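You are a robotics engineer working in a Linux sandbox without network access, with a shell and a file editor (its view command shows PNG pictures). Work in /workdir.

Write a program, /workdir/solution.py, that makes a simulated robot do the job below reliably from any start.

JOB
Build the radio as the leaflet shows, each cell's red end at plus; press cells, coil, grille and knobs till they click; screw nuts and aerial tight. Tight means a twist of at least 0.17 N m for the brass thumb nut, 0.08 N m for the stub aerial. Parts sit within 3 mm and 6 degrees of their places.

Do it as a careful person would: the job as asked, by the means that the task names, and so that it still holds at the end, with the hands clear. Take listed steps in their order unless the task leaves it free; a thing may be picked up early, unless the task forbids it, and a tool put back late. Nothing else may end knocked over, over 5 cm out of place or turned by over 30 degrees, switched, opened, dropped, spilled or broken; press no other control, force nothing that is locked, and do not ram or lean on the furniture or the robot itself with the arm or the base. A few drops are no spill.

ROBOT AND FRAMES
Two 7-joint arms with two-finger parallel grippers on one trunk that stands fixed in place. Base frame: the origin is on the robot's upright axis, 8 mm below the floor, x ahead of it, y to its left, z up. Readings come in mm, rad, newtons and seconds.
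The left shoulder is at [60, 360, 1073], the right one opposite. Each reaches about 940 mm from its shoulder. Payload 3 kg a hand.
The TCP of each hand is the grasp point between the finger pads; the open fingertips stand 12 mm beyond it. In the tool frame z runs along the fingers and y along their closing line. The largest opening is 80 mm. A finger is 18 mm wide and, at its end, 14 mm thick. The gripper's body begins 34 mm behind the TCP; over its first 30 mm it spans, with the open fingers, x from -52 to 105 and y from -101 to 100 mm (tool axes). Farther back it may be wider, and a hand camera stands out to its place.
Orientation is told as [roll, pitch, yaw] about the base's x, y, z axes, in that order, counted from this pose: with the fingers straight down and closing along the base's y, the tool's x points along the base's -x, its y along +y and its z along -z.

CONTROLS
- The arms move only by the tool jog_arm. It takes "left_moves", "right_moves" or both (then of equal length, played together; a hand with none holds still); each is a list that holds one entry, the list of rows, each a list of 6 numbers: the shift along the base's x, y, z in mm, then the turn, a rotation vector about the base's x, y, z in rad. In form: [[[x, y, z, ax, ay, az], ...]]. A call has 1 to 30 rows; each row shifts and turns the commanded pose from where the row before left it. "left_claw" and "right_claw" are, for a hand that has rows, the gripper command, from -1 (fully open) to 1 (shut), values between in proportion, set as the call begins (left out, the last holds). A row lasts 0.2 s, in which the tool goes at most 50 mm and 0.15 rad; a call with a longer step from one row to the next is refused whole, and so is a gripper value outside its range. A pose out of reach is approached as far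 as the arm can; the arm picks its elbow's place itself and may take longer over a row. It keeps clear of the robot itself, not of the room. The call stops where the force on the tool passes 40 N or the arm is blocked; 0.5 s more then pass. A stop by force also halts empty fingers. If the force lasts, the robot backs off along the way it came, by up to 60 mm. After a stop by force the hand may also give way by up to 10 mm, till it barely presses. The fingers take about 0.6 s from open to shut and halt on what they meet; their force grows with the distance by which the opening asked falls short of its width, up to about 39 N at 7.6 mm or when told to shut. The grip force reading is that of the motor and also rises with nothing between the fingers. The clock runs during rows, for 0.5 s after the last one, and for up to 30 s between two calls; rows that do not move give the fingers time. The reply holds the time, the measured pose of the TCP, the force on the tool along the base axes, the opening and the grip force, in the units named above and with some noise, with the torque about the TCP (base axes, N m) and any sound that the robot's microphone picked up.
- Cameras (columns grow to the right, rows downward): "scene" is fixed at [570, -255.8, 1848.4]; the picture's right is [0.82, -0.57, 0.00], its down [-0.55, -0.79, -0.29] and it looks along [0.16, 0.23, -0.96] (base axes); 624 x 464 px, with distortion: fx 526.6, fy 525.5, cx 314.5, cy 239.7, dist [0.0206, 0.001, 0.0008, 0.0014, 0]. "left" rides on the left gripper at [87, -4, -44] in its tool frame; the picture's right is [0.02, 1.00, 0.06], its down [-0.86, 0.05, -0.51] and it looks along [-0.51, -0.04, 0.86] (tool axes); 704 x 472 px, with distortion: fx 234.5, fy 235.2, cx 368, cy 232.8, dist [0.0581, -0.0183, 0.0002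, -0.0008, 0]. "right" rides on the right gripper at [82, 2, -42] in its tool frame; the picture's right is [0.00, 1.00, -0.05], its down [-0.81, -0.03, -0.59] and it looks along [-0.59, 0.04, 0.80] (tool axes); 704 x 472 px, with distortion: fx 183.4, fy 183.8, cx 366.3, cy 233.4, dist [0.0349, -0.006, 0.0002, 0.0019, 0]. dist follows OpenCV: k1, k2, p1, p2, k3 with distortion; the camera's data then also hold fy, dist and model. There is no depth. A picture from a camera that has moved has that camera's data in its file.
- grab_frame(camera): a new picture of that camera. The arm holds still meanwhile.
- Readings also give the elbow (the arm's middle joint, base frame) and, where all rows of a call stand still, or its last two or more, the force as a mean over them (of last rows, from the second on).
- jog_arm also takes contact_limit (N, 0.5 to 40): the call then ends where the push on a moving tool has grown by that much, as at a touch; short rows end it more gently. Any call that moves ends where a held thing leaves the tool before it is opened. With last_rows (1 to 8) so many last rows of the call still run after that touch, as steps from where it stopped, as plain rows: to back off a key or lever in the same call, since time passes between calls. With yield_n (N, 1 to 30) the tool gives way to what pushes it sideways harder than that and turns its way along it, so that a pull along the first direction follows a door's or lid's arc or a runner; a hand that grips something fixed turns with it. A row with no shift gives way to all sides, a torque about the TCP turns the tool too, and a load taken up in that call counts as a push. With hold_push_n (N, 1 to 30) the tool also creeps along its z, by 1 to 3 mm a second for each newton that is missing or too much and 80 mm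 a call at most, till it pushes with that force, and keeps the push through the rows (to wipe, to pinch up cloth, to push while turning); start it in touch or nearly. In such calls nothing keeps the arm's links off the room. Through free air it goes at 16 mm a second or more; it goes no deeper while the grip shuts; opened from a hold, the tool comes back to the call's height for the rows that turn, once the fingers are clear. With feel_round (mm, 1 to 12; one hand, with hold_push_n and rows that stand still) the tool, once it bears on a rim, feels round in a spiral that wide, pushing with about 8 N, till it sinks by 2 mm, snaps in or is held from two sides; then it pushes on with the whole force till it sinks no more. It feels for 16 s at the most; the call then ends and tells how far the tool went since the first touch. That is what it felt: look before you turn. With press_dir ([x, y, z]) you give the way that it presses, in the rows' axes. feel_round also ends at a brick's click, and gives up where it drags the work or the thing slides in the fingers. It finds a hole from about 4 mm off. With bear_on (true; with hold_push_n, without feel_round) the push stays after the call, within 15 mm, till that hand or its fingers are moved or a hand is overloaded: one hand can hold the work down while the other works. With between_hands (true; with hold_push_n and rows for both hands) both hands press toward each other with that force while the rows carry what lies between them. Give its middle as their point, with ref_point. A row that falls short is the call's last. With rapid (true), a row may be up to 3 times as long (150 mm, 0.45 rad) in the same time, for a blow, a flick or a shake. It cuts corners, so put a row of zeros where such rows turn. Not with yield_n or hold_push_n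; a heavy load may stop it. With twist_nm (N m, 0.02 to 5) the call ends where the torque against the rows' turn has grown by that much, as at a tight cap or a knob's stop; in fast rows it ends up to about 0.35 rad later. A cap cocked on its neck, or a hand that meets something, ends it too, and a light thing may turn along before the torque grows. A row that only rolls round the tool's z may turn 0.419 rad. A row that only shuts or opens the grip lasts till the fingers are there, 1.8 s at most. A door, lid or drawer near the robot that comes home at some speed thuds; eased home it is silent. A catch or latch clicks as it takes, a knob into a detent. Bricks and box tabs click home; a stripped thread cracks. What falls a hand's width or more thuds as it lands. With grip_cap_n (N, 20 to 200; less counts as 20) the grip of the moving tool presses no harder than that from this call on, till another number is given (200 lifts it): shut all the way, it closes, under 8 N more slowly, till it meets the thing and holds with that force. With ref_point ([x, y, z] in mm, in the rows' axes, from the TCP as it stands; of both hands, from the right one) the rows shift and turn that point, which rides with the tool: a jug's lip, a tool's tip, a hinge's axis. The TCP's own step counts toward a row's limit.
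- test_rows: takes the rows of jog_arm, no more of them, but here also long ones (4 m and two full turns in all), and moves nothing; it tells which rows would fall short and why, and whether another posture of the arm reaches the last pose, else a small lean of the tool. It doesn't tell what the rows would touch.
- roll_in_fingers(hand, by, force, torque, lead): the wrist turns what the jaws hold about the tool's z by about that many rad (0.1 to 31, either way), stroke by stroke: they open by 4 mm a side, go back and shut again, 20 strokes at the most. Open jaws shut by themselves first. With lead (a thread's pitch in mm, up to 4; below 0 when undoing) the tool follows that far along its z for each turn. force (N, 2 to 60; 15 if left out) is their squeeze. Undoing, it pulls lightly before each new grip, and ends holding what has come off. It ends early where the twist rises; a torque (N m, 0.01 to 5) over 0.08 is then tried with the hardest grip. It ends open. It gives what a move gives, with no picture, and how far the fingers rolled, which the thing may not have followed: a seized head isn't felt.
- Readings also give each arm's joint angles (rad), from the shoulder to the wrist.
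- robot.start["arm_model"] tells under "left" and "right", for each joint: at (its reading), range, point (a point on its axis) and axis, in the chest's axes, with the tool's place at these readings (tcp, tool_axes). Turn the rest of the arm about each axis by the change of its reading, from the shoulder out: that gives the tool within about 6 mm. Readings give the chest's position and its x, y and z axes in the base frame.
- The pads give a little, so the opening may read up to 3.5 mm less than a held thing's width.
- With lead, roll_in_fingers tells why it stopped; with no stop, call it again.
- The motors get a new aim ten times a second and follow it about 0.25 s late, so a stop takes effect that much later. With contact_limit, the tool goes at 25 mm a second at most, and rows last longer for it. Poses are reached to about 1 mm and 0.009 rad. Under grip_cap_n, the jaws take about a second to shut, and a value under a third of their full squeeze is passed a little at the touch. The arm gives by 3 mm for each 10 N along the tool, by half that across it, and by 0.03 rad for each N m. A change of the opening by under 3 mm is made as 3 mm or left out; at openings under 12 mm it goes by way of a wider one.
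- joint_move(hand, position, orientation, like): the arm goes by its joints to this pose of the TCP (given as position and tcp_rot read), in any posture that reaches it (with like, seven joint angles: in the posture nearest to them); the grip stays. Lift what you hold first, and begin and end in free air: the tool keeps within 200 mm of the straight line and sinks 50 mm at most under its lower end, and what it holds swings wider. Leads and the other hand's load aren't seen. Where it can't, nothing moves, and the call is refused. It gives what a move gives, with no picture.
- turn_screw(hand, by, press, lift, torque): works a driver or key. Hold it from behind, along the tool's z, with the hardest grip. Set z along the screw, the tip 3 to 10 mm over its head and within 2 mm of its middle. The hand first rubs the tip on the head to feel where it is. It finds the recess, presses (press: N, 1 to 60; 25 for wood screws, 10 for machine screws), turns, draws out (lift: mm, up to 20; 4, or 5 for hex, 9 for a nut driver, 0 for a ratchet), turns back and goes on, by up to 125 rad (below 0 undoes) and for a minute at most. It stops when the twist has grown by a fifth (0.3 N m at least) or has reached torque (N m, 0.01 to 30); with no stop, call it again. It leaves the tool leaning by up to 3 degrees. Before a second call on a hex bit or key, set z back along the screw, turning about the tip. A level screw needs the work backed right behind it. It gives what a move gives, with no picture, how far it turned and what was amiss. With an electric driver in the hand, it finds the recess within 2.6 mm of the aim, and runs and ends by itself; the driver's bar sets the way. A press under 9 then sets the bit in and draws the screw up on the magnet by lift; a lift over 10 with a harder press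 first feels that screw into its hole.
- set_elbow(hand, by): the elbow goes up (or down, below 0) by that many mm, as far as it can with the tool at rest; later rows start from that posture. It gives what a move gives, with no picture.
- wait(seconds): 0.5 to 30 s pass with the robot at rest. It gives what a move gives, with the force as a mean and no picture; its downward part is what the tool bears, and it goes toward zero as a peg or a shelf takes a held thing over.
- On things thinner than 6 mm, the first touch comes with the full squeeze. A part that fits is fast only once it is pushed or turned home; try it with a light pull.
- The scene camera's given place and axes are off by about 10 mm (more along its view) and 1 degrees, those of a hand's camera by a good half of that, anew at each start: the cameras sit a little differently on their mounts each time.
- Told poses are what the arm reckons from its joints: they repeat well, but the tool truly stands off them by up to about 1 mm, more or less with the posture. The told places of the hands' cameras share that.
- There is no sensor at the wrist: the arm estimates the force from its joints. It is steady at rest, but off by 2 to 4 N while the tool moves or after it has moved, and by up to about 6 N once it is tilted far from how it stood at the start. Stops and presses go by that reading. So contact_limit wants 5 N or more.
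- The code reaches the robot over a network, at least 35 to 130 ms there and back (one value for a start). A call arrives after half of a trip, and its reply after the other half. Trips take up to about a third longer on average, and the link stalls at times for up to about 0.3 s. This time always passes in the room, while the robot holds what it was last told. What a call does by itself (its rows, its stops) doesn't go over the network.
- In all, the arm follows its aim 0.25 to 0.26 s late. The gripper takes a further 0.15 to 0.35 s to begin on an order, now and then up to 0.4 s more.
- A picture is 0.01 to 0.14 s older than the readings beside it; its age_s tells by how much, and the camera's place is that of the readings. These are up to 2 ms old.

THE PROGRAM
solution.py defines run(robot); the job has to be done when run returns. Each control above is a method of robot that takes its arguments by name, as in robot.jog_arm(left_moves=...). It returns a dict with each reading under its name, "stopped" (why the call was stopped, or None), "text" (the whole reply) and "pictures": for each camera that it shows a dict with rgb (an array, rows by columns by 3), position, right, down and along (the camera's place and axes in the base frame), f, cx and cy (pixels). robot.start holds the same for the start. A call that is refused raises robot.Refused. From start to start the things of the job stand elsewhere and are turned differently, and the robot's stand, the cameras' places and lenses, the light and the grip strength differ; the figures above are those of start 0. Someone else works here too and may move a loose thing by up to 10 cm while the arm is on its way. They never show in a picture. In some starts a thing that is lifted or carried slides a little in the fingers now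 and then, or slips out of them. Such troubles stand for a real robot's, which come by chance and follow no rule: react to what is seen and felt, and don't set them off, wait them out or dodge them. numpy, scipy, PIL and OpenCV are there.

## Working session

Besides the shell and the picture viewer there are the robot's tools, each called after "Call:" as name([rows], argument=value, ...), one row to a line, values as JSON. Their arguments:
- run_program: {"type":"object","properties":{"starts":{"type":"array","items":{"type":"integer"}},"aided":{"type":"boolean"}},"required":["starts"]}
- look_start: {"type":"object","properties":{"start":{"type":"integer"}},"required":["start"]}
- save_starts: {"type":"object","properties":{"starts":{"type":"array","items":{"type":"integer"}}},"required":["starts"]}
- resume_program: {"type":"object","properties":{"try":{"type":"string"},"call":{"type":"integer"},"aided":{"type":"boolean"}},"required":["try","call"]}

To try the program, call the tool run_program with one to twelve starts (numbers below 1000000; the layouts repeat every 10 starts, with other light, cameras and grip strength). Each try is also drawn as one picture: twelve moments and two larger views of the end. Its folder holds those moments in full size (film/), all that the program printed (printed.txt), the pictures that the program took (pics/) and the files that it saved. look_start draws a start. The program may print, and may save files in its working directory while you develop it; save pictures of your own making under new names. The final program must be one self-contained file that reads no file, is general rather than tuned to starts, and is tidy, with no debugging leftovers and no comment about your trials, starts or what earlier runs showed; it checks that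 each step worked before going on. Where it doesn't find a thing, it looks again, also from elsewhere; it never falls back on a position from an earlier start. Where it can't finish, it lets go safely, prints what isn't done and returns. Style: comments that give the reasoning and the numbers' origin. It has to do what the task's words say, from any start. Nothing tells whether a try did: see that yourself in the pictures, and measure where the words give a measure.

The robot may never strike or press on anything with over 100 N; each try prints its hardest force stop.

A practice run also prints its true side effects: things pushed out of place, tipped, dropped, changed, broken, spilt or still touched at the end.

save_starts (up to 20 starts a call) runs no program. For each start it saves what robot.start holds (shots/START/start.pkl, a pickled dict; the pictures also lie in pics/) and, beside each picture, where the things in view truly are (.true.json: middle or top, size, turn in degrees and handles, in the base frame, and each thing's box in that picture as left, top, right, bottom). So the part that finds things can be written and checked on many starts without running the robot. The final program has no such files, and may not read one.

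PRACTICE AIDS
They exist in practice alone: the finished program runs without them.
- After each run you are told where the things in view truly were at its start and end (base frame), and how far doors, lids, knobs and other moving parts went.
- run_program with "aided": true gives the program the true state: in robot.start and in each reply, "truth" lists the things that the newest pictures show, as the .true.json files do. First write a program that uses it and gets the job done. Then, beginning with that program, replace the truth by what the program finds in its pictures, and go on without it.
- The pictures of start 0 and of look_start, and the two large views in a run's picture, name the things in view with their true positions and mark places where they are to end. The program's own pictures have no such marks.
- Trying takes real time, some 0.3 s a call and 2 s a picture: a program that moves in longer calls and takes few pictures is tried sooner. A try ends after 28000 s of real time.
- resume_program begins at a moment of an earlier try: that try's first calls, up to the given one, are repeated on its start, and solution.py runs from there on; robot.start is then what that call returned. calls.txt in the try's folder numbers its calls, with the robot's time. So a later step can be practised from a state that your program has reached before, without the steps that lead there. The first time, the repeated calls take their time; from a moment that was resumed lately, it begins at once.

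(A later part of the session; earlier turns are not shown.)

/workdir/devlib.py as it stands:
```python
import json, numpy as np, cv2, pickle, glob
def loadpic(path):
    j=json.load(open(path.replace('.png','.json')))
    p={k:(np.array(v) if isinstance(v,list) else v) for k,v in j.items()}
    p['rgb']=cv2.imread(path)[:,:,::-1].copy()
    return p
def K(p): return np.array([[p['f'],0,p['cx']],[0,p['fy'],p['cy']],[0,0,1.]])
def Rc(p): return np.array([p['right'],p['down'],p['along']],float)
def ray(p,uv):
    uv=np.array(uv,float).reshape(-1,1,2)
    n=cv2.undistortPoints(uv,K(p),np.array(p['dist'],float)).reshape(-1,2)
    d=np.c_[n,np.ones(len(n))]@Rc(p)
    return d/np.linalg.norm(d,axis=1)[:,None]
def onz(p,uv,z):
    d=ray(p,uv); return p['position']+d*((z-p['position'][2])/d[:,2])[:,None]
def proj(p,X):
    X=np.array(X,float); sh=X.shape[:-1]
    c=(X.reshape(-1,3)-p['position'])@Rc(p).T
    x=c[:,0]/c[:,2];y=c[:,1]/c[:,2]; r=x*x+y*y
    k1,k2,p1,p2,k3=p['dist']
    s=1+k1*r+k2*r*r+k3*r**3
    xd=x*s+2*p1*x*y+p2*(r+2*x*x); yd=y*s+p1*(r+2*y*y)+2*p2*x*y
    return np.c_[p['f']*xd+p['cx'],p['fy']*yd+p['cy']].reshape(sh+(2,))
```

```bash
cd /workdir && cat src/p7_job.py src/p8_build.py
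```

```text
# ---------------------------------------------------------------- setting up the bench

OVERVIEW = ((570, 280, 1000), (770, 270, 980), (620, 40, 1000))  # for the left hand; the right mirrors it
# What one overview doesn't show is looked for from other places: (shift, heading).
OTHER_PLACES = (((0, 0, 0), 0.0), ((-30, -70, -50), 0.5), ((30, 60, -60), -0.5))
# Views of the back shell from all round: (turn from the arm's bearing, lean, mm back, mm up).
ROUND_THE_SHELL = ((0, 0.5, 60, 115), (1.3, -0.1, 0, 130), (-1.3, -0.1, 0, 130), (-2.7, -0.35, -10, 130))
LID = RIM + FACE + 0.6  # the front shell's face over the back shell's underside
# The leaflet's steps: the part and its seat in the back shell; the heights over that seat, felt
# by touch, at which it first meets its guides and at which it rests in them; what makes it fast.
Step = collections.namedtuple("Step", "kind seat entry rests finish")
STEPS = (
    [Step("coil", flat(*COIL_AT, 19.6), 10, 3, "press")]
    + [Step("cell", flat(CELL_X, y, 20.7), 13, 6.6, "press") for y in CELL_ROWS]
    + [Step("choke", flat(*CHOKE_AT, 4.3), 7, 0, None), Step("speaker", flat(*SPEAKER_AT, 12), 5, 0, None)]
    + [Step(kind, flat(*SHAFTS[kind], 7.5), 8, 0, None) for kind in ("green board", "blue board")]
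    + [Step("front", flat(0, 0, RIM + 0.6), 42, 0, None)]
    + [Step("nut", flat(*post, LID + 0.3), 13, 7, "screw") for post in POSTS]
    + [Step("grille", flat(*SPEAKER_AT, LID - 2.5), 4, 1.2, "press")]
    + [Step(knob, flat(*SHAFTS[board], LID + 1.5), 13, 1.2, "press")
       for knob, board in (("red knob", "blue board"), ("white knob", "green board"))]
    + [Step("aerial", flat(*AERIAL_AT, LID + 2), 8, 3, "screw")]
)
# The fingers pinch the back shell's wall here to draw it along, clear of all that stands inside.
WALL_GRIPS = [((-50, -68.2, 19), LENGTHWISE, 3.6), ((-20, 68.2, 19), LENGTHWISE, 3.6),
              ((-118.2, 0, 19), CROSSWISE, 3.6)]


def between(start, end, count):
    """Level poses from start to end."""
    turn = wrap(yaw_of(end) - yaw_of(start))
    return [flat(*(start[:3, 3] + share * (end[:3, 3] - start[:3, 3])), yaw_of(start) + share * turn)
            for share in np.linspace(0, 1, count)]


class Workshop(Hands):
    """Finds the kit and brings the two shells within reach."""

    def __init__(self, robot):
        super().__init__(robot)
        self.todo = list(STEPS)

    @property
    def back(self):
        return self.bench.things[0]

    @property
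    def cover(self):
        """The shell by which the radio shows."""
        return next((thing for thing in self.bench.things if thing.kind == "front" and thing.fitted), self.back)

    def on_radio(self):
        return self.back.pose

    # ---- getting to know the bench

    def overview(self, round_):
        shift, heading = OTHER_PLACES[round_ % len(OTHER_PLACES)]
        return {hand: [self.look_from(hand, tool_pose(np.add(place, shift) * (1, side, 1), heading * side))
                       for place in OVERVIEW] for hand, side in SIDE.items()}

    def survey(self, round_):
        """Finds the back shell, calibrates both cameras on it, and then finds the other parts."""
        bench, views = self.bench, self.overview(round_)
        for hand in SIDE:
            bench.learn_colour(views[hand])
        every = views["left"] + views["right"]
        shells = dict.fromkeys(SIDE, self.find_shell(every, "back", 0))
        for hand in ("right", "left"):
            shells[hand], close = self.learn_lens(hand, views[hand][-1], shells["right"])
        # The arms' readings differ by about 1 mm; the shell gives them a common frame.
        middle = (shells["left"][:3, 3] + shells["right"][:3, 3]) / 2
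        if length(shells["left"][:3, 3] - middle) > 3:
            raise Trouble("the two hands see the back shell in different places")
        shell = flat(*middle, yaw_of(shells["left"]))
        self.todo = [self.towards_plus(step, close, shells["left"]) for step in self.todo]
        for hand in SIDE:
            self.arms.rebase(hand, shells[hand][:3, 3] - middle, views[hand])
        bench.level, bench.things = middle[2], [Thing("back", shell)]
        bench.review(every)

    def find_shell(self, views, kind, height):
        """The pose of a shell that stands this high over the bench."""
        poses = Ground(views, *WORK_AREA, self.bench.level + height, 8).likely_poses(kind, 1)
        if not poses:
            raise Trouble(f"the {kind} shell isn't to be seen")
        return poses[0]

    def learn_lens(self, hand, overview, shell):
        """Calibrates a hand's camera on the back shell. Returns the shell's pose and the views."""
        views, lens = [overview], self.arms.lenses[hand]
        for turn, lean, back, up in ROUND_THE_SHELL:
            heading = bearing(hand, shell[:3, 3]) + SIDE[hand] * turn
            place = apply(flat(*shell[:3, 3], heading), (-back, 0, up))
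            views.append(self.look_from(hand, tool_pose(place, heading, lean)))
        for _ in range(3):
            mount, shell, support = calibrate(views, shell)
            lens.mount = lens.mount @ mount
        if support < 0.6:  # a true fit finds about 0.8 of the edges
            lens.mount = np.eye(4)
            raise Trouble(f"the {hand} camera's pictures of the back shell don't agree")
        return shell, views

    @staticmethod
    def towards_plus(step, views, shell):
        """Turns a cell's seat so that its red end lies at the label's plus, which stands on red."""
        if step.kind != "cell":
            return step
        field = np.array([(x, y, FLOOR - step.seat[2, 3]) for x in range(3, 15) for y in range(-6, 7)])
        seats = [step.seat @ flat(0, 0, 0, turn) for turn in LENGTHWISE]
        reds = [sum(np.sum(view.paints_at(apply(shell @ seat, field)) == LABEL["red"]) for view in views)
                for seat in seats]
        return step._replace(seat=seats[int(np.argmax(reds))])

    def take_stock(self, round_):
        """Looks over the whole bench again, after something wasn't as expected."""
        views = sum(self.overview(round_).values(), [])
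        try:
            self.measure_radio(views, 6)
        except Trouble:
            cover = self.cover
            pose = self.find_shell(views, cover.kind, cover.place[2] - self.bench.level)
            # Nobody turns it half round, so of its two ways the one nearer the last is taken.
            yaw = yaw_of(cover.pose) + wrap(yaw_of(pose) - yaw_of(cover.pose), np.pi)
            self.back.put(flat(*pose[:2, 3], self.back.place[2], yaw))
            self.measure_radio(views, 12)
        self.bench.review(views)

    def measure_radio(self, views, reach):
        """Measures where the radio stands, by whichever shell is on top."""
        cover = self.cover
        pose, support = fit_model(self.bench.furnish(views), cover.solids, cover.pose, (reach, reach, 0, reach / 150),
                                  (reach, reach, 0.5, reach / 150), cover)
        if support < 0.45:
            raise Trouble("the radio isn't where it was")
        self.back.put(pose @ inv(cover.pose) @ self.back.pose)

    # ---- bringing the shells within reach

    def in_the_way(self, shell, goal):
        """The loose things that the shell would sweep on its way to goal."""
        sweep = between(shell.pose, goal, 6)[1:]
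        loose = [thing for thing in self.bench.things if thing is not shell and not thing.carrier]
        return [thing for thing in loose if length(thing.place - goal[:3, 3]) < 500 and
                min(gap(shell.kind, pose, footprint(thing.kind, thing.pose)).min() for pose in sweep) <
                min(12, gap(shell.kind, shell.pose, footprint(thing.kind, thing.pose)).min() - 1)]

    def clear_the_way(self, shell, goals, cost):
        """Picks the best goal for a shell and moves small parts out of its way. Returns the goal."""
        def total(goal):
            if cost(goal) == np.inf or self.bench.bare_round(footprint(shell.kind, goal)).min() < 10:
                return np.inf
            things = self.in_the_way(shell, goal)
            return (cost(goal) + length(goal[:3, 3] - shell.place) / 150
                    + sum(np.inf if thing.outline.radius > 100 else 1.5 for thing in things))

        goal, _ = cheapest(goals, total)
        if goal is None:
            raise Trouble(f"there is no place within reach for the {shell.kind} shell")
        for thing in self.in_the_way(shell, goal):
            self.shift(thing, self.hands_for(thing, goal if shell is self.back else self.back.pose),
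                       [(shell.kind, pose) for pose in between(shell.pose, goal, 6)])
        return goal

    def hands_for(self, thing, radio):
        """The hands that reach a place of such a part, with the radio at this pose."""
        seats = [(radio @ step.seat)[:3, 3] + UP * 15 for step in self.todo if step.kind == thing.kind]
        return [hand for hand in SIDE if any(
            stretch_of(hand, tool_pose(seat, 0)) < EASY_STRETCH - 6 for seat in seats)] or list(SIDE)

    def reach_cost(self, radio):
        """Counts the places that only the hand on the far side from their part can serve."""
        cost = 0
        for step in self.todo:
            tool = tool_pose((radio @ step.seat)[:3, 3] + UP * 15, 0)
            hands = [hand for hand in SIDE if stretch_of(hand, tool) < EASY_STRETCH - 10]
            parts = [thing for thing in self.bench.things if thing.kind == step.kind and not thing.fitted]
            served = any(stretch_of(hand, tool_pose(part.place, 0)) < EASY_STRETCH or part.place[1] * SIDE[hand] > 0
                         for hand in hands for part in parts) or not parts
            cost += np.inf if not hands or step.kind == "front" and not served else 0 if served else 1.5
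        return cost

    def place_radio(self):
        """Draws the back shell to where the hands reach all its places with the fingers down."""
        back = self.back
        square = yaw_of(back.pose) - wrap(yaw_of(back.pose) - np.pi / 2, np.pi)
        goals = [back.pose] + [flat(x, y, back.place[2], yaw) for x in range(590, 730, 12)
                               for y in range(-90, 91, 15) for yaw in (yaw_of(back.pose), square)]
        goal = self.clear_the_way(back, goals, self.reach_cost)
        if goal is not goals[0]:
            grips = [grip for hand in SIDE for grip in grips_for(hand, WALL_GRIPS)]
            grip = self.sliding_grip(back, goal, grips, self.bench.cloud(back))
            self.pinch(back, grip)
            start, tool = back.pose, self.arms.aim[grip.hand]
            self.go(grip.hand, goal @ inv(start) @ tool, step=10, swing=0.05)
            back.put(goal)
            self.arms.set_opening(grip.hand, PLAY)
            self.go(grip.hand, raised(self.arms.aim[grip.hand], 60))
            self.measure_radio([self.bench.look(grip.hand)], 8)

    def sliding_grip(self, shell, goal, grips, cloud):
        """The grip that suits the whole way. At its start the hand has to keep clear of cloud."""
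        others = self.bench.cloud(shell)
        grip, _ = cheapest(grips, lambda grip: self.taking_cost(grip, shell.pose, cloud, FULL_STRETCH) + sum(
            self.taking_cost(grip, pose, others, FULL_STRETCH) for pose in between(shell.pose, goal, 4)[1:]))
        if not grip:
            raise Trouble(f"no hand can draw the {shell.kind} shell along")
        return grip

    def draw_front(self, front, hands):
        """Draws the front shell nearer with the fingertips on its face."""
        grips = [grip for hand in hands for grip in grips_for(hand, GRIPS["front"])]
        goals = [frame((x, y, 0)) @ front.pose for x in range(-220, 1, 15) for y in range(-90, 151, 20)]
        goal = self.clear_the_way(front, goals, lambda goal: 0 if any(
            in_reach(grip.hand, goal @ grip.local, EASY_STRETCH - 14) for grip in grips) else np.inf)
        # The fingertips bear 30 mm ahead of the middle, so that the shell trails straight.
        ahead = 30 * unit(inv(front.pose)[:3, :3] @ (goal[:3, 3] - front.place))
        ways = [((ahead[0], min(ahead[1], -15), FACE + TIP + 6), ALL_ROUND, 40)]
        grips = [grip for hand in SIDE for grip in grips_for(hand, ways, (0, 0.3, -0.3, -0.55))]
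        grip = self.sliding_grip(front, goal, grips, self.bench.cloud())
        hand, arms = grip.hand, self.arms
        self.approach(front, grip)
        self.go(hand, front.pose @ grip.local)
        if not self.lower(hand, 14):
            raise Trouble("the fingertips found no front shell under them")
        start = arms.aim[hand]
        self.go(hand, frame(goal[:3, 3] - front.place) @ start, step=8, hold_push_n=6, press_dir=[0, 0, -1])
        front.put(frame(np.r_[arms.pose(hand)[:2, 3] - start[:2, 3], 0]) @ front.pose)
        self.go(hand, raised(arms.aim[hand], 90))
        if not self.bench.refit([self.bench.look(hand)], front, 20):
            self.lose(front)


# ---------------------------------------------------------------- building

# A part that doesn't go in is lifted and tried again a little aside, since rubbing it round
# would drag the light radio along. The tightest holes leave about 0.7 mm of play.
ASIDE = [np.zeros(3)] * 2 + [radius * np.array([np.cos(angle), np.sin(angle), 0])
                             for radius in (0.9, 1.8) for angle in np.arange(5) * 0.8 * np.pi + radius]
PITCH = 1.0  # of both threads
# What counts as tight (N m), and the twist asked for: nearly twice that, as the arm only estimates it.
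TWISTS = {"nut": (0.17, 0.3), "aerial": (0.08, 0.15)}
ATTEMPTS = 6


def seat_turns(kind):
    """The turns about its upright that leave a part as it was."""
    return ALL_ROUND if OUTLINES[kind].is_round else LENGTHWISE if kind in ("coil", "choke") else (0,)


class Builder(Workshop):
    """Builds the radio, step by step."""

    # ---- taking up a part

    def seating(self, step, grip, cloud):
        """The best of the part's equal poses in its seat for this grip, and its cost."""
        lift = 0 if step.finish == "screw" else step.rests
        return cheapest([step.seat @ flat(0, 0, 0, turn) for turn in seat_turns(step.kind)], lambda seat: self.cost(
            grip.hand, raised(self.back.pose @ seat @ grip.local, lift), grip.width + 2, cloud))

    def plan(self, step, thing):
        """The best grip that serves both to take and to fit the part, and the hands that reach its seat."""
        cloud, options, hands = self.bench.cloud(thing), [], []
        for hand in SIDE:
            grips = grips_for(hand, GRIPS[step.kind])
            # A round part can be seated with any heading, whichever it was taken with.
            seats = [self.seating(step, grip, cloud)[1] for grip in (grips[:1] if thing.outline.is_round else grips)]
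            hands += [hand] if min(seats) < np.inf else []
            options += zip(grips, itertools.cycle(seats))
        best, cost = cheapest(options, lambda option: option[1] + (
            option[1] < np.inf and self.taking_cost(option[0], thing.pose, cloud)))
        return best and best[0], cost, hands

    def choose(self, step):
        """A part for this step and a grip, after bringing the part to where it can be taken."""
        for _ in range(4):
            parts = [thing for thing in self.bench.things if thing.kind == step.kind and not thing.fitted]
            if not parts:
                raise Trouble(f"the {step.kind} isn't to be seen")
            thing, grip, _, hands = min(((thing, *self.plan(step, thing)) for thing in parts), key=lambda plan: plan[2])
            if grip:
                return thing, grip
            if not hands:
                self.place_radio()
            elif step.kind == "front":
                self.draw_front(thing, hands)
            else:
                self.shift(thing, hands)
        raise Trouble(f"the {step.kind} can't be taken where it lies")

    def look_at_radio(self, hand):
        heading = bearing(hand, self.back.place)
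        self.measure_radio([self.look_from(hand, tool_pose(self.back.place + UP * 150, heading))], 5)

    # ---- putting it in

    def height_over(self, thing, seat):
        return thing.place[2] - (self.back.pose @ seat)[2, 3]

    def insert(self, step, thing, hand, seat):
        """Lowers the held part until it rests in its guides."""
        arms = self.arms
        for aside in ASIDE:
            self.travel(hand, raised(self.back.pose @ seat @ inv(thing.local), step.entry + 14))
            view = self.bench.look(hand)
            self.check_hold(hand, view)
            if step.kind != "front":  # that hides the radio, which was measured just before
                self.measure_radio([view], 4)
            goal = frame(aside + UP * (step.entry + 2.5)) @ self.back.pose @ seat @ inv(thing.local)
            self.go(hand, goal, step=6)
            arms.settle(hand, goal)
            self.lower(hand, step.entry - step.rests + 4)
            self.push(hand, 6)
            if step.finish == "screw":
                # Turned back a little under a push, a thread's mouth settles onto the stud.
                turns = [arms.aim[hand] @ frame(turn=(0, 0, -angle)) for angle in (0.13, 0.26, 0.39, 0.26, 0.13, 0, 0, 0)]
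                arms.jog(hand, turns, hold_push_n=9, press_dir=[0, 0, -1])
            # Heights are known to about 1 mm, and a part that has missed its guides stands 4 mm higher.
            if self.height_over(thing, seat) < step.rests + 2.3 and not self.has_slipped(hand):
                return
            self.go(hand, raised(arms.aim[hand], step.entry + 6 - min(self.height_over(thing, seat), step.entry)), step=6)
        raise Trouble(f"the {step.kind} doesn't go into its place")

    def press(self, thing, hand, snaps):
        """Presses the part with the shut fingertips, ever harder, until it is heard to snap home."""
        arms, top = self.arms, thing.outline.middle[2] + thing.outline.height / 2
        above = tool_pose(thing.place + UP * (top + TIP + 6), heading_of(arms.aim[hand]))
        self.go(hand, raised(arms.aim[hand], above[2, 3] - arms.aim[hand][2, 3]), above, step=10)
        if arms.snaps == snaps:
            arms.set_opening(hand, 0)
            self.lower(hand, 20)
        # Push fits take 5 to about 25 N. The force reading may be 4 N off, so the last steps go on
        # past the control's 30 N by the arm's give, about 2.5 N each.
        for force in (12, 18, 24, 30, None, None):
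            if arms.snaps == snaps and force:
                self.push(hand, force, rows=8)
            elif arms.snaps == snaps:
                self.push(hand, 30, rows=3)
                arms.jog(hand, [raised(arms.aim[hand], -3)] * 3)
        if arms.snaps == snaps:
            raise Trouble(f"the {thing.kind} doesn't click")

    def screw(self, thing, hand, seat, grip):
        """Turns the part down its thread until it is tight."""
        arms, (tight, twist) = self.arms, TWISTS[thing.kind]
        heading, before = heading_of(arms.aim[hand]), self.height_over(thing, seat)
        self.held[hand] = None
        thing.put(thing.pose, self.on_radio)
        for _ in range(8):
            # The hand follows the pitch blindly, so it is given no more turns than leave the fingertips free.
            turns = np.clip(self.height_over(thing, seat) / PITCH + 1, 1.5, 3)
            stop = arms.roll(hand, by=float(2 * np.pi * turns), lead=PITCH, torque=twist)
            self.go(hand, tool_pose(arms.aim[hand][:3, 3], heading))
            view = self.bench.look(hand)
            self.measure_radio([view], 3)
            self.measure_seated(view, thing, seat, max(0, self.height_over(thing, seat) - turns * PITCH / 2))
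            height = self.height_over(thing, seat)
            reached = re.search(r"at about ([\d.]+) N m", stop)
            if height < 2 and ("torque asked" in stop or reached and float(reached[1]) > 1.4 * tight):
                return
            if height > 2 and height > before - 0.7:
                raise Trouble(f"the {thing.kind} doesn't run down its thread")
            before = height
            goal = tool_pose(thing.place + UP * grip.local[2, 3], heading)
            self.go(hand, goal)
            arms.settle(hand, goal)
        raise Trouble(f"the {thing.kind} doesn't get tight")

    def measure_seated(self, view, thing, seat, height):
        """Measures how high a part stands in its seat, where it was thought to stand this high."""
        tip = 1e-6 if thing.outline.is_round else 0.01
        pose, support = fit_model([view], thing.solids, raised(self.back.pose @ seat, height), (0, 0, 4),
                                  (0.5, 0.5, 4, tip), thing)
        if support < 0.35:
            raise Trouble(f"the {thing.kind} isn't in its place")
        thing.put(pose, self.on_radio)

    def fit(self, step):
        thing, grip = self.choose(step)
        hand, arms, snaps = grip.hand, self.arms, self.arms.snaps
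        if step.kind == "front":
            self.look_at_radio(hand)
        seat, _ = self.seating(step, grip, self.bench.cloud(thing))
        self.take(thing, grip)
        self.insert(step, thing, hand, seat)
        if step.finish == "screw":
            self.screw(thing, hand, seat, grip)
        else:
            self.release(hand, 4 if step.kind == "cell" else 6, self.on_radio)  # the cells lie close together
        if step.finish == "press":
            self.press(thing, hand, snaps)
        self.go(hand, within_reach(hand, raised(arms.aim[hand], 65), FULL_STRETCH))
        if not step.finish:
            self.measure_seated(self.bench.look(hand), thing, seat, 0)
            if self.height_over(thing, seat) > 2.5:
                raise Trouble(f"the {step.kind} stands too high")
        thing.local, thing.fitted = seat, True

    # ---- the whole job

    def let_go(self):
        """Puts down what the hands hold and lifts them clear."""
        for hand in SIDE:
            thing = self.held[hand]
            if thing and self.has_slipped(hand):
                self.held[hand] = None
                self.bench.things.remove(thing)
            elif thing:
                self.put_back(hand)
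            if self.arms.aim[hand][2, 3] < self.bench.level + 130:
                if self.arms.state[hand + "_grip_force"] > 10:
                    self.arms.set_opening(hand, self.arms.opening(hand) + 6)
                lift = self.bench.level + 130 - self.arms.aim[hand][2, 3]
                self.arms.move(hand, within_reach(hand, raised(self.arms.aim[hand], lift), FULL_STRETCH), step=20)
        # What lies on the radio without being fitted counts as loose again.
        for thing in self.bench.things:
            if not thing.fitted:
                thing.put(thing.pose)

    def attempt(self, action):
        """Tries an action several times, clearing up and looking again in between."""
        for round_ in range(ATTEMPTS):
            try:
                if round_:
                    self.let_go()
                if round_ and self.bench.things:
                    self.take_stock(round_ - 1)
                return action(round_)
            except (Trouble, self.arms.robot.Refused) as trouble:
                print(f"Trying again: {trouble}.")
        raise Trouble("no attempt worked")

    def build(self):
        self.attempt(self.survey)
        self.attempt(lambda _: self.place_radio())
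        while self.todo:
            self.attempt(lambda _: self.fit(self.todo[0]))
            self.todo.pop(0)


def run(robot):
    builder = Builder(robot)
    for part in (builder.build, builder.let_go, lambda: [builder.park(hand) for hand in SIDE]):
        try:
            part()
        except (Trouble, robot.Refused) as trouble:
            print(f"Given up: {trouble}.")
    print("Not fitted: " + ", ".join(step.kind for step in builder.todo) if builder.todo else "The radio is built.")
```

```bash
cd /workdir && ls runs | tail -12 && cat ex6.py eng.py show.py ed.py && grep -n "#" runs/021_start2/log.txt | cut -c1-260 | head -80
```

```text
013_start3
014_start3
015_start3
016_start3
017_start3
018_start3
019_start3
020_start0
020_start1
021_start2
021_start4
021_start6
def run(robot):
    """drops parts on purpose to get pictures of fallen parts"""
    B=Builder(robot); A,b=B.arms,B.bench
    B.attempt(B.survey); B.attempt(lambda _:B.place_radio())
    rng=np.random.default_rng(int(abs(B.back.place[0]*1000))%1000); out=[]
    def drop(kind,where):
        step=[s for s in STEPS if s.kind==kind][0]; t,g=B.choose(step); h=g.hand; B.take(t,g)
        xy=apply(B.back.pose,(*where,0)); tool=within_reach(h,tool_pose(xy+UP*(g.local[2,3]+25),bearing(h,xy)+rng.uniform(-1.2,1.2),LEAN))
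        cloud=b.cloud(t)
        while not B.is_clear(h,tool,cloud): tool=raised(tool,5)
        B.travel(h,tool); place=t.place.copy(); A.set_opening(h,min(80,g.width+25)); B.held[h]=None; b.things.remove(t); place[2]=b.level
        B.go(h,raised(A.aim[h],80)); ns=[]; place[:2]+=rng.uniform(-30,30,2)
        for turn, lean, back, up in ROUND_THE_SHELL:
            heading = bearing(h, place) + SIDE[h] * turn
            B.look_from(h, tool_pose(apply(flat(*place, heading), (-back, 0, up+10)), heading, lean)); ns.append(NCALL[0])
        out.append((kind,place,ns,A.state.get('truth'))); pickle.dump(out,open('drops.pkl','wb'))
    W=[(-85,-25),(-60,35),(0,35),(0,-35),(80,30),(80,-35)]; rng.shuffle(W)
    global LEAN
    for kind,where in zip(('coil','cell','choke','speaker','green board','blue board'),W):
        LEAN=0
        try: drop(kind,where)
        except Trouble as e: print(e); B.let_go()
    for kind,where in zip(('nut','red knob','white knob','aerial','grille'),((-30,78),(30,82),(-125,0),(125,0),(90,85))):
        LEAN=-0.7
        try: drop(kind,where)
        except Trouble as e: print(e); B.let_go()
import glob,json,os,copy
_src=''.join(open(f).read() for f in sorted(glob.glob('/workdir/src/p[1-9]*.py')))
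exec(compile(_src,'src','exec'))
import devlib
R0=np.diag([-1.,1,-1])
@functools.cache
def told_mount(start,h):
    import pickle
    d=pickle.load(open(f'/workdir/shots/{start}/start.pkl','rb'))
    T=frame(d[h+'_position']);T[:3,:3]=Rotation.from_euler('xyz',d[h+'_tcp_rot']).as_matrix()@R0
    return View(d['pictures'][h],Lens(),T,80).on_tool
def loadview(path,start,mounts,opening=80):
    h=path[:-4].split('_')[-1]; p=devlib.loadpic(path)
    v=View(p,mounts[h],np.eye(4),opening); v.hand=h; v.tool=v.on_tool@inv(told_mount(start,h)); v.on_tool=told_mount(start,h); v.name=path.split('/')[-1][:-4]; return v
def draw(v,items,scale=3,pad=25,rot=True):
    """items: list of (solids,pose); crop round them"""
    v=copy.copy(v); v.others=[o for o in v.others if not any(np.allclose(o[2],p) for _,p in items)]
    px=[Outline(v,s,p).pixels(inv(v.camera)@p) for s,p in items]; A=np.vstack(px)
    if not len(A): A=np.array([[300,200],[400,300.]])
    lo=np.maximum(A.min(0)-pad,0).astype(int);hi=np.minimum(A.max(0)+pad,v.shape).astype(int)
    im=np.clip(v.image[lo[1]:hi[1],lo[0]:hi[0],::-1]*1.25,0,255).astype(np.uint8)
    if scale>20: scale=scale/max(hi-lo)
    im=cv2.resize(im,None,fx=scale,fy=scale,interpolation=cv2.INTER_CUBIC)
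    for q in np.vstack(px):
        c=((q-lo+.5)*scale-.5); cv2.circle(im,tuple((c*16).astype(int)),12,(0,255,255),-1,cv2.LINE_AA,4)
    return cv2.rotate(im,cv2.ROTATE_180) if rot else im
def runviews(run,only=None):
    """views of a run by call number, with bench things as they were"""
    import pickle
    d=glob.glob(f'/workdir/runs/{run}*')[0]; P=[p for p in sorted(glob.glob(d+'/pics/*.png'),key=lambda p:int(p.split('/')[-1].split('_')[0])) if not p.split('/')[-1].startswith('000_')]
    K=sorted(glob.glob(d+'/view*.pkl')); P=P[len(P)-len(K):]; out={}
    for p,k in zip(P,K):
        n=int(k[-8:-4])
        if only is not None and n not in only: continue
        m=pickle.load(open(k,'rb')); L=Lens(); L.mount=m['mount']; L.bench_colour=m['colour']; L.bias=m.get('bias',np.zeros(3))
        v=View(devlib.loadpic(p),L,m['tool'],m['opening']); v.hand=m['hand']; v.level=m['level']; v.path=p
        v.things=[]
        for kind,pose,f,held in m['things']:
            t=Thing(kind,pose); t.fitted=f; t.held=held; v.things.append(t)
        v.others=[(t,t.solids,t.pose) for t in v.things]; out[n]=v
    return out
class _FakeRobot:
    start={h+k:v for h in SIDE for k,v in (('_position',[450,470*SIDE[h],1020]),('_tcp_rot',[0,0,0]),('_opening',80))}
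def snapB(run,n):
    import pickle
    d=pickle.load(open(glob.glob(f'/workdir/runs/{run}*/snap{n:04d}.pkl')[0],'rb')); B=Builder(_FakeRobot()); b=B.bench
    B.arms.aim=d['aim']; b.level=d['level']; b.clutter=d['clutter']; b.bare=d['bare']; b.ground=Ground([],*WORK_AREA,b.level,5)
    for k,p,f in d['things']:
        t=Thing(k,p); b.things.append(t)
        if f and k!='back': t.fitted=True; t.put(p,lambda: b.things[0].pose)
    return B
from eng import *; from mont import mont; import sys
def show(run,ns,kinds=None,size=640,cols=3,raw=False,pad=25):
    V=runviews(run); ims=[]
    for n in ns:
        k=min(V,key=lambda m:abs(m-n)); v=V[k]
        if raw or not v.things: im=cv2.rotate(cv2.imread(v.path),cv2.ROTATE_180); im=cv2.resize(im,None,fx=size/704,fy=size/704,interpolation=cv2.INTER_CUBIC)
        else: im=draw(v,[(t.solids,t.pose) for t in v.things if (t.kind in kinds if kinds else t.held or t.fitted or t.kind=='back')],size,pad)
        cv2.putText(im,str(k),(3,16),0,.6,(0,255,255),2); ims.append(im)
    mont(ims,cols,1,rot=False)
if __name__=='__main__':
    a=sys.argv; o=dict(x.split('=') for x in a[2:] if '=' in x)
    show(a[1],[int(x) for x in a[2:] if '=' not in x],o['k'].split(',') if 'k' in o else None,int(o.get('s',640)),int(o.get('c',3)),'raw' in o,int(o.get('p',25)))
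def sub(p,a,b,cnt=1):
    p='/workdir/'+p; s=open(p).read(); assert a in s,(p,a); open(p,'w').write(s.replace(a,b,cnt))
def between(p,a,b,new):
    p='/workdir/'+p; s=open(p).read(); i=s.index(a); j=s.index(b,i) if b else len(s); open(p,'w').write(s[:i]+new+s[j:])
33:   # [32] calibrated right [2.5, -1.6, -6.3] [731.3, -1.3, 736.8] 0.84
48:   # [46] calibrated left [0.4, 2.2, -0.2] [731.6, -0.4, 737.4] 0.79
49:   # [46] REVIEW missing [] [('back', 731.0, -1.0), ('front', 840.0, -281.0), ('red knob', 714.0, -212.0), ('white knob', 683.0, 156.0), ('nut', 678.0, -231.0), ('nut', 594.0, -164.0), ('choke', 693.0, -159.0), ('cell', 587.0, 254.0), ('green board', 846.0,
50:   # [46] SHIFT coil [613.0, 127.0, 744.0]
51:   # [46] take coil left [613.0, 127.0, 744.0]
55:   # [49] refit coil [0.7, 0.2, -0.1] 0.61
59:   # [52] refit coil [0.6, -1.0, -0.0] 0.0
60:   # [52] !! Trying again: the coil isn't where it was.
81:   # [72] radio [-0.0, 0.0, -0.4] 0.77
82:   # [72] refit front [0.0, 0.1, -0.1] 0.87
83:   # [72] refit red knob [-0.1, 0.0, -0.0] 0.9
84:   # [72] refit white knob [-0.2, -0.0, 0.4] 0.88
85:   # [72] refit nut [-0.1, 0.1, -0.2] 0.84
86:   # [72] refit nut [0.0, 0.1, -0.4] 0.81
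87:   # [72] refit choke [0.0, 0.0, -0.1] 0.77
88:   # [72] refit cell [-0.0, -0.1, -0.0] 0.78
89:   # [72] refit green board [-0.1, 0.0, 0.3] 0.68
90:   # [72] refit blue board [-0.1, -0.1, 0.2] 0.72
91:   # [72] refit cell [-0.0, -0.1, 0.3] 0.67
92:   # [72] refit aerial [0.1, 0.1, -0.2] 0.64
93:   # [72] refit grille [-0.0, -0.0, 0.2] 0.5
94:   # [72] refit speaker [-2.9, -0.8, 0.3] 0.55
95:   # [72] REVIEW missing ['coil'] [('back', 731.0, -1.0), ('front', 840.0, -281.0), ('red knob', 714.0, -212.0), ('white knob', 683.0, 156.0), ('nut', 678.0, -230.0), ('nut', 594.0, -164.0), ('choke', 693.0, -159.0), ('cell', 587.0, 254.0), ('green board', 
96:   # [72] GOAL back [731.0, -1.0, 737.0] -> [638.0, 0.0, 737.0]
103:   # [78] refit back [0.2, -0.2, 0.7] 0.66
107:   # [81] refit back [0.1, -0.3, 0.2] 0.54
108:   # [81] refit back [-0.0, 0.1, -0.0] 0.63
119:   # [91] !! Trying again: the radio isn't where it was.
141:   # [112] radio [-0.4, 3.5, 0.2] 0.79
142:   # [112] refit front [-0.0, 0.2, 0.1] 0.85
143:   # [112] refit red knob [0.2, 0.1, -0.1] 0.83
144:   # [112] refit white knob [0.1, 0.0, -0.6] 0.8
145:   # [112] refit nut [0.1, 0.2, 0.1] 0.78
146:   # [112] refit nut [-0.0, 0.0, 0.1] 0.82
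147:   # [112] refit choke [0.0, 0.2, 0.3] 0.68
148:   # [112] refit cell [0.2, 0.2, -0.3] 0.74
149:   # [112] refit green board [-0.7, -0.2, 0.1] 0.66
150:   # [112] refit blue board [-0.5, -0.3, -0.1] 0.67
151:   # [112] refit cell [-0.1, -0.1, -0.3] 0.66
152:   # [112] refit aerial [-0.6, 0.1, 0.4] 0.62
153:   # [112] refit grille [-1.0, -0.3, -0.1] 0.53
154:   # [112] refit speaker [-0.9, 0.0, -0.1] 0.68
155:   # [112] REVIEW missing ['coil'] [('back', 656.0, 3.0), ('front', 840.0, -281.0), ('red knob', 714.0, -212.0), ('white knob', 683.0, 157.0), ('nut', 678.0, -230.0), ('nut', 594.0, -164.0), ('choke', 694.0, -159.0), ('cell', 587.0, 254.0), ('green board',
156:   # [112] GOAL back [656.0, 3.0, 737.0] -> [650.0, 0.0, 737.0]
162:   # [117] refit back [-0.1, -0.7, -0.2] 0.68
166:   # [120] refit back [-0.2, 0.4, 0.5] 0.62
167:   # [120] refit back [0.1, -0.2, -0.1] 0.63
171:   # [123] !! Trying again: the fingers met something on the way down to the back.
192:   # [143] radio [0.2, 0.2, -0.4] 0.74
193:   # [143] refit front [-0.4, -0.4, -0.0] 0.78
194:   # [143] refit red knob [-0.5, -0.1, -0.1] 0.77
195:   # [143] refit white knob [0.1, 0.1, 0.0] 0.8
196:   # [143] refit nut [-0.3, -0.3, -0.2] 0.66
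197:   # [143] refit nut [-0.4, -0.3, 0.1] 0.7
198:   # [143] refit choke [-0.4, -0.2, -0.2] 0.61
199:   # [143] refit cell [0.3, 0.1, 0.2] 0.77
200:   # [143] refit green board [0.6, 0.5, 0.1] 0.67
201:   # [143] refit blue board [0.6, 0.6, 0.2] 0.7
202:   # [143] refit cell [0.2, 0.4, 0.2] 0.71
203:   # [143] refit aerial [-0.3, 0.5, -0.6] 0.71
204:   # [143] refit grille [0.8, 0.5, -0.3] 0.47
205:   # [143] refit speaker [0.6, -0.0, -0.5] 0.62
206:   # [143] REVIEW missing ['coil'] [('back', 656.0, 3.0), ('front', 839.0, -281.0), ('red knob', 713.0, -212.0), ('white knob', 683.0, 157.0), ('nut', 678.0, -231.0), ('nut', 593.0, -164.0), ('choke', 693.0, -159.0), ('cell', 587.0, 254.0), ('green board',
207:   # [143] GOAL back [656.0, 3.0, 737.0] -> [650.0, 0.0, 737.0]
213:   # [148] refit back [-0.3, -0.4, 0.1] 0.65
217:   # [151] refit back [0.2, 0.0, 0.4] 0.61
218:   # [151] refit back [-0.0, 0.1, -0.1] 0.64
222:   # [154] !! Trying again: the fingers met something on the way down to the back.
243:   # [174] radio [0.3, 0.3, -0.6] 0.76
244:   # [174] refit front [0.4, 0.2, 0.0] 0.88
245:   # [174] refit red knob [0.5, -0.0, 0.2] 0.9
246:   # [174] refit white knob [-0.1, -0.1, 0.5] 0.88
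247:   # [174] refit nut [0.3, 0.1, 0.2] 0.86
248:   # [174] refit nut [0.3, 0.2, 0.2] 0.8
249:   # [174] refit choke [0.3, -0.1, 0.1] 0.73
250:   # [174] refit cell [-0.4, -0.3, 0.1] 0.74
251:   # [174] refit green board [0.1, -0.3, -0.2] 0.68
252:   # [174] refit blue board [-0.1, -0.1, 0.2] 0.7
253:   # [174] refit cell [-0.0, -0.2, 0.2] 0.69
254:   # [174] refit aerial [0.8, -0.4, 0.5] 0.62
```

```bash
cd /workdir && sed -n 51,60p runs/021_start2/log.txt | cut -c1-220; sed -n 108,119p runs/021_start2/log.txt | cut -c1-330; sed -n 168,171p runs/021_start2/log.txt | cut -c1-330; python3 show.py 021_start2 49 52 56 62 81 91 raw=1
```

```text
   # [46] take coil left [613.0, 127.0, 744.0]
47 jog_ left 8r [-108.52, 128.35, -23.34, -0.03, 0.35, 0.3]  -> 91.6 [612.5, 126.7, 843.5] rpy [0.004, -0.004, -2.883] F [1.3, 0.0, 1.4] op 79.9 g 0.0 
48 jog_ left 1r [0.0, 0.0, 0.0, 0.0, 0.0, 0.0]  -> 92.4 [612.6, 126.8, 843.4] rpy [0.002, -0.003, -2.885] F [1.3, 0.3, 1.5] op 79.9 g 0.0 
49 grab left   -> 
   # [49] refit coil [0.7, 0.2, -0.1] 0.61
50 jog_ left 2r [0.74, 0.16, -70.09, 0.0, 0.0, 0.0]  -> 93.7 [614.1, 127.1, 773.3] rpy [0.002, -0.005, -2.885] F [0.7, 0.9, -0.6] op 79.9 g 0.1 
51 jog_ left 1r [0.0, 0.0, 0.0, 0.0, 0.0, 0.0]  -> 94.5 [614.1, 127.2, 773.4] rpy [0.002, -0.003, -2.885] F [1.2, 1.1, -0.5] op 79.9 g 0.1 heard: thud
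52 grab left   -> 
   # [52] refit coil [0.6, -1.0, -0.0] 0.0
   # [52] !! Trying again: the coil isn't where it was.
   # [81] refit back [-0.0, 0.1, -0.0] 0.63
82 jog_ left 1r [0.0, 0.0, 0.0, 0.0, 0.0, 0.0] {'left_claw': 0.61} -> 149.0 [720.7, 116.8, 781.7] rpy [-0.003, 0.0, -3.047] F [1.0, 0.8, 0.7] op 15.8 g 0.1 
83 jog_ left 1r [0.07, -0.16, 0.0, 0.0, -0.0, -0.0]  -> 149.8 [720.7, 116.9, 781.7] rpy [-0.003, 0.0, -3.047] F [0.9, 1.1, 0.8] op 15.8 g 0.0 
84 jog_ left 7r [0.0, 0.0, -24.87, 0.0, 0.0, 0.0] {'contact_limit': 7} -> 151.8 [720.5, 116.8, 755.7] rpy [-0.003, 0.0, -3.047] F [0.4, -0.7, 0.8] op 15.8 g 0.1 
85 jog_ left 2r [-0.11, 0.07, 0.82, -0.0, -0.0, 0.0]  -> 152.8 [720.2, 116.8, 757.0] rpy [-0.003, 0.0, -3.047] F [0.1, -0.7, 0.1] op 15.8 g 0.0 
86 jog_ left 1r [0.0, 0.0, 0.0, 0.0, 0.0, 0.0] {'left_claw': 1.0} -> 154.0 [720.2, 116.9, 757.0] rpy [-0.003, 0.0, -3.047] F [0.3, -0.4, 0.2] op 4.0 g 25.8 
87 jog_ left 10r [-93.65, 1.25, -0.78, -0.0, 0.0, -0.0]  -> 156.6 [626.5, 117.8, 755.5] rpy [-0.002, 0.002, -3.03] F [3.3, 1.4, 0.3] op 6.3 g 25.9 
88 jog_ left 1r [0.0, 0.0, 0.0, 0.0, 0.0, 0.0] {'left_claw': 0.7} -> 158.1 [626.7, 117.9, 755.6] rpy [-0.002, 0.0, -3.047] F [1.6, 1.4, -0.1] op 12.2 g 0.1 
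89 jog_ left 2r [0.0, 0.0, 60.0, 0.0, 0.0, 0.0]  -> 159.1 [626.5, 118.1, 816.1] rpy [-0.002, 0.0, -3.047] F [0.9, 1.1, -0.3] op 12.2 g 0.1 
90 jog_ left 1r [0.0, 0.0, 0.0, 0.0, 0.0, 0.0]  -> 159.9 [626.5, 117.9, 815.9] rpy [-0.002, 0.0, -3.047] F [0.9, 0.9, -0.4] op 12.2 g 0.0 
91 grab left   -> 
   # [91] !! Trying again: the radio isn't where it was.
121 jog_ left 1r [0.0, 0.0, 0.0, 0.0, 0.0, 0.0] {'left_claw': 0.61} -> 212.9 [717.1, 37.7, 780.4] rpy [-0.002, -0.002, -1.349] F [0.6, 0.4, 0.6] op 16.2 g 0.1 
122 jog_ left 1r [-0.07, 0.31, 0.0, 0.0, -0.0, 0.0]  -> 213.7 [717.1, 37.7, 780.4] rpy [-0.002, -0.002, -1.349] F [0.6, 0.4, 0.6] op 16.2 g 0.1 
123 jog_ left 7r [0.0, 0.0, -24.53, 0.0, 0.0, -0.0] {'contact_limit': 7} -> 215.3 [717.7, 38.5, 773.0] rpy [-0.003, -0.002, -1.349] F [0.7, 0.9, 1.7] op 16.2 g 0.1 stopped in row 5 (left hand): the force on the tool changed by as much as was asked; the commanded pose now lies on the row's line, as far along as the tool got
   # [123] !! Trying again: the fingers met something on the way down to the back.
```

View /workdir/v/a.png

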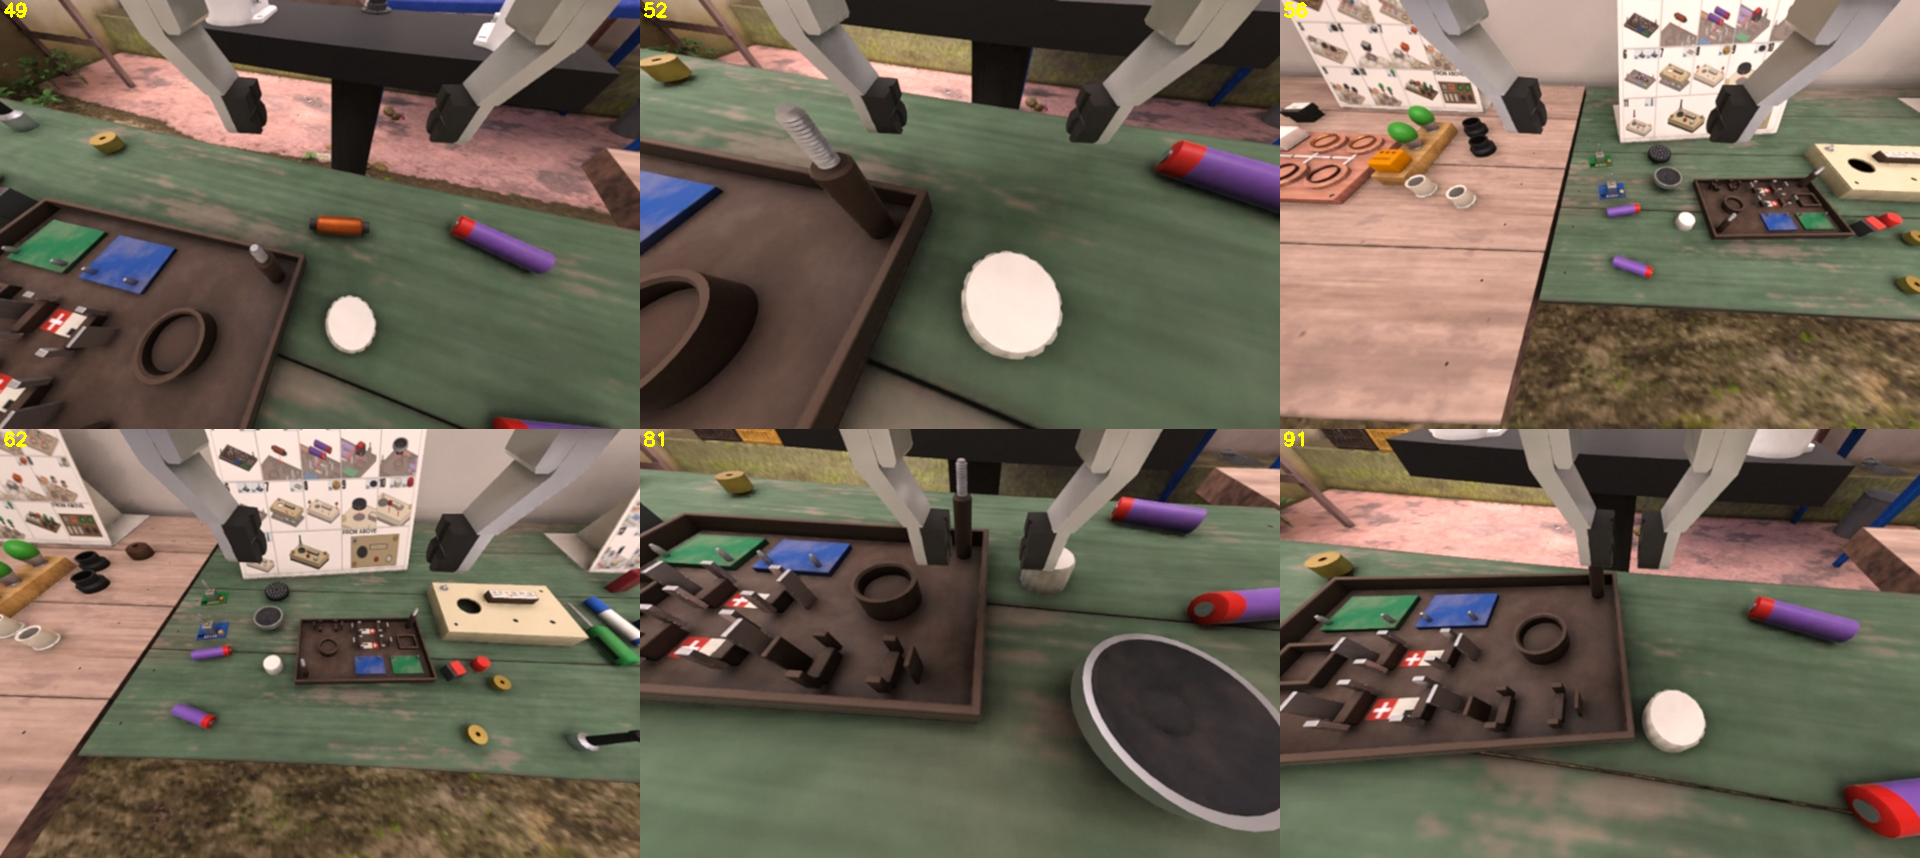

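```bash
cd /workdir && for n in 300 522 456; do grep -n -B7 "\[$n\] !!" runs/021_start2/log.txt | cut -c1-330; echo; done; grep -B9 "\[354\] !!" runs/021_start4/log.txt | cut -c1-200
```

```text
418-295 jog_ left 1r [0.0, 0.0, 0.0, 0.0, 0.0, 0.0] {'left_claw': -0.7} -> 491.5 [779.3, 185.6, 787.7] rpy [-0.005, -0.002, 0.26] F [1.8, -0.5, -2.0] op 68.0 g 0.0 
419-296 jog_ left 1r [-0.06, -0.0, 0.0, 0.0, -0.0, -0.0]  -> 492.3 [779.3, 185.6, 787.7] rpy [-0.005, -0.002, 0.26] F [1.8, -0.8, -2.2] op 68.0 g 0.1 
420-297 jog_ left 6r [0.0, 0.0, -21.16, -0.0, 0.0, 0.0] {'contact_limit': 7} -> 494.1 [779.4, 185.6, 765.9] rpy [-0.005, -0.002, 0.258] F [1.9, -0.1, 0.6] op 68.0 g 0.1 
421-298 jog_ left 1r [0.0, 0.0, 0.0, 0.0, 0.0, 0.0] {'left_claw': 1.0} -> 496.1 [779.5, 185.7, 766.1] rpy [-0.005, -0.002, 0.26] F [1.9, -0.2, 0.7] op 54.8 g 26.2 
422-   # [298] took 56 54.8
423-299 jog_ left 1r [0.0, 0.0, 32.67, -0.0, 0.0, 0.0]  -> 497.4 [778.9, 186.1, 798.5] rpy [-0.003, 0.0, 0.26] F [1.3, -1.1, -1.5] op 54.8 g 26.0 
424-300 jog_ left 13r [-142.31, -269.35, 10.17, 0.0, -0.0, -1.66]  -> 500.0 [673.8, -13.0, 810.2] rpy [-0.002, 0.002, -0.968] F [0.4, -0.1, -1.7] op 54.8 g 25.9 left hand out of reach, approached as far as the arm can: row 10 (row 10: joint 1, 2 at its end (1 is at the shoulder); short by 9.0 mm and 0.052 rad)
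425:   # [300] !! the left arm was stopped: out of reach

693-517 jog_ left 1r [-0.42, 0.13, 0.0, 0.0, -0.0, -0.0]  -> 841.7 [825.1, 301.6, 775.5] rpy [0.001, 0.003, -1.047] F [0.7, -0.3, 0.6] op 67.7 g 0.1 
694-518 jog_ left 5r [0.0, 0.0, -19.94, -0.0, -0.0, 0.0] {'contact_limit': 7} -> 843.3 [824.8, 301.7, 755.0] rpy [0.001, 0.003, -1.047] F [1.1, 0.0, -0.1] op 67.7 g 0.0 
695-519 jog_ left 2r [-0.22, -0.27, 0.91, -0.0, -0.0, -0.0]  -> 844.3 [824.9, 301.2, 756.3] rpy [0.001, 0.003, -1.047] F [1.4, 0.0, -0.3] op 67.7 g 0.0 
696-520 jog_ left 1r [0.0, 0.0, 0.0, 0.0, 0.0, 0.0] {'left_claw': 1.0} -> 846.0 [824.9, 301.3, 756.3] rpy [0.001, 0.003, -1.047] F [1.5, 0.0, -0.1] op 54.1 g 25.5 
697-   # [520] took 56 54.1
698-521 jog_ left 2r [0.0, 0.0, 52.0, -0.0, 0.0, 0.0]  -> 847.5 [825.0, 301.5, 808.5] rpy [0.001, 0.003, -1.047] F [1.7, -1.0, -0.6] op 54.1 g 26.1 
699-522 jog_ left 15r [-196.44, -288.6, -5.35, 0.28, 0.6, 1.22]  -> 849.9 [720.7, 149.6, 828.3] rpy [0.005, 0.37, -0.41] F [1.6, 0.5, -0.1] op 54.1 g 25.9 left hand out of reach, approached as far as the arm can: row 8 (row 8: joint 1 at its end (1 is at the shoulder); short by 3.0 mm and 0.017 rad)
700:   # [522] !! the left arm was stopped: out of reach

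608-452 jog_ left 1r [0.0, 0.0, 0.0, 0.0, 0.0, 0.0]  -> 738.1 [682.8, 159.6, 776.6] rpy [-0.005, 0.002, -1.047] F [0.1, -0.4, -0.1] op 62.0 g 0.0 
609-453 grab left   -> 
610-   # [453] refit white knob [-0.3, 0.3, -0.3] 0.74
611-   # [453] refit white knob [0.3, -0.4, -0.3] 0.79
612-454 jog_ left 1r [0.0, 0.0, 0.0, 0.0, 0.0, 0.0] {'left_claw': -0.1} -> 739.5 [682.8, 159.6, 776.6] rpy [-0.005, 0.002, -1.047] F [0.0, -0.3, -0.2] op 44.2 g 0.0 
613-455 jog_ left 1r [-0.01, -0.11, 0.0, -0.0, 0.0, 0.0]  -> 740.3 [682.8, 159.6, 776.6] rpy [-0.005, 0.002, -1.047] F [0.0, -0.3, -0.1] op 44.2 g 0.1 
614-456 jog_ left 6r [0.0, 0.0, -22.69, 0.0, 0.0, 0.0] {'contact_limit': 7} -> 742.2 [682.9, 159.3, 759.0] rpy [-0.007, 0.0, -1.049] F [0.0, -0.8, -0.6] op 44.2 g 0.0 stopped in row 6 (left hand): the force on the tool changed by as much as was asked; the commanded pose now lies on the row's line, as far along as the tool got
615:   # [456] !! the fingers met something on the way down to the white knob

348 jog_ right 15r [276.92, 137.84, -178.11, 0.0, 0.0, 0.79]  -> 537.4 [727.5, -332.2, 841.7] rpy [0.003, 0.003, 0.785] F [0.5, -0.3, 0.5] op 5.9 g 0.1 
349 jog_ right 1r [0.0, 0.0, 0.0, 0.0, 0.0, 0.0] {'right_claw': -0.55} -> 539.0 [727.2, -332.5, 841.3] rpy [0.003, 0.003, 0.785] F [0.6, -0.1, -0.3] op 62.0 g 0.0 
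350 jog_ right 1r [0.0, 0.0, 0.0, 0.0, 0.0, 0.0]  -> 539.7 [727.3, -332.5, 841.4] rpy [0.003, 0.003, 0.785] F [0.8, -0.2, -0.1] op 62.0 g 0.1 
351 grab right   -> 
   # [351] refit white knob [-0.1, -0.3, 0.2] 0.8
352 jog_ right 2r [-0.14, -0.32, -69.78, -0.0, -0.0, -0.0]  -> 540.9 [727.6, -332.8, 771.3] rpy [0.002, 0.002, 0.785] F [1.8, 0.3, -0.3] op 62.0 g 0.1 
353 jog_ right 1r [0.0, 0.0, 0.0, 0.0, 0.0, 0.0]  -> 541.7 [727.4, -332.9, 771.5] rpy [0.002, 0.002, 0.785] F [1.6, 0.3, -0.3] op 62.0 g 0.1 
354 grab right   -> 
   # [354] refit white knob [-0.1, 0.1, 0.1] 0.15
   # [354] !! the white knob isn't where it was
```

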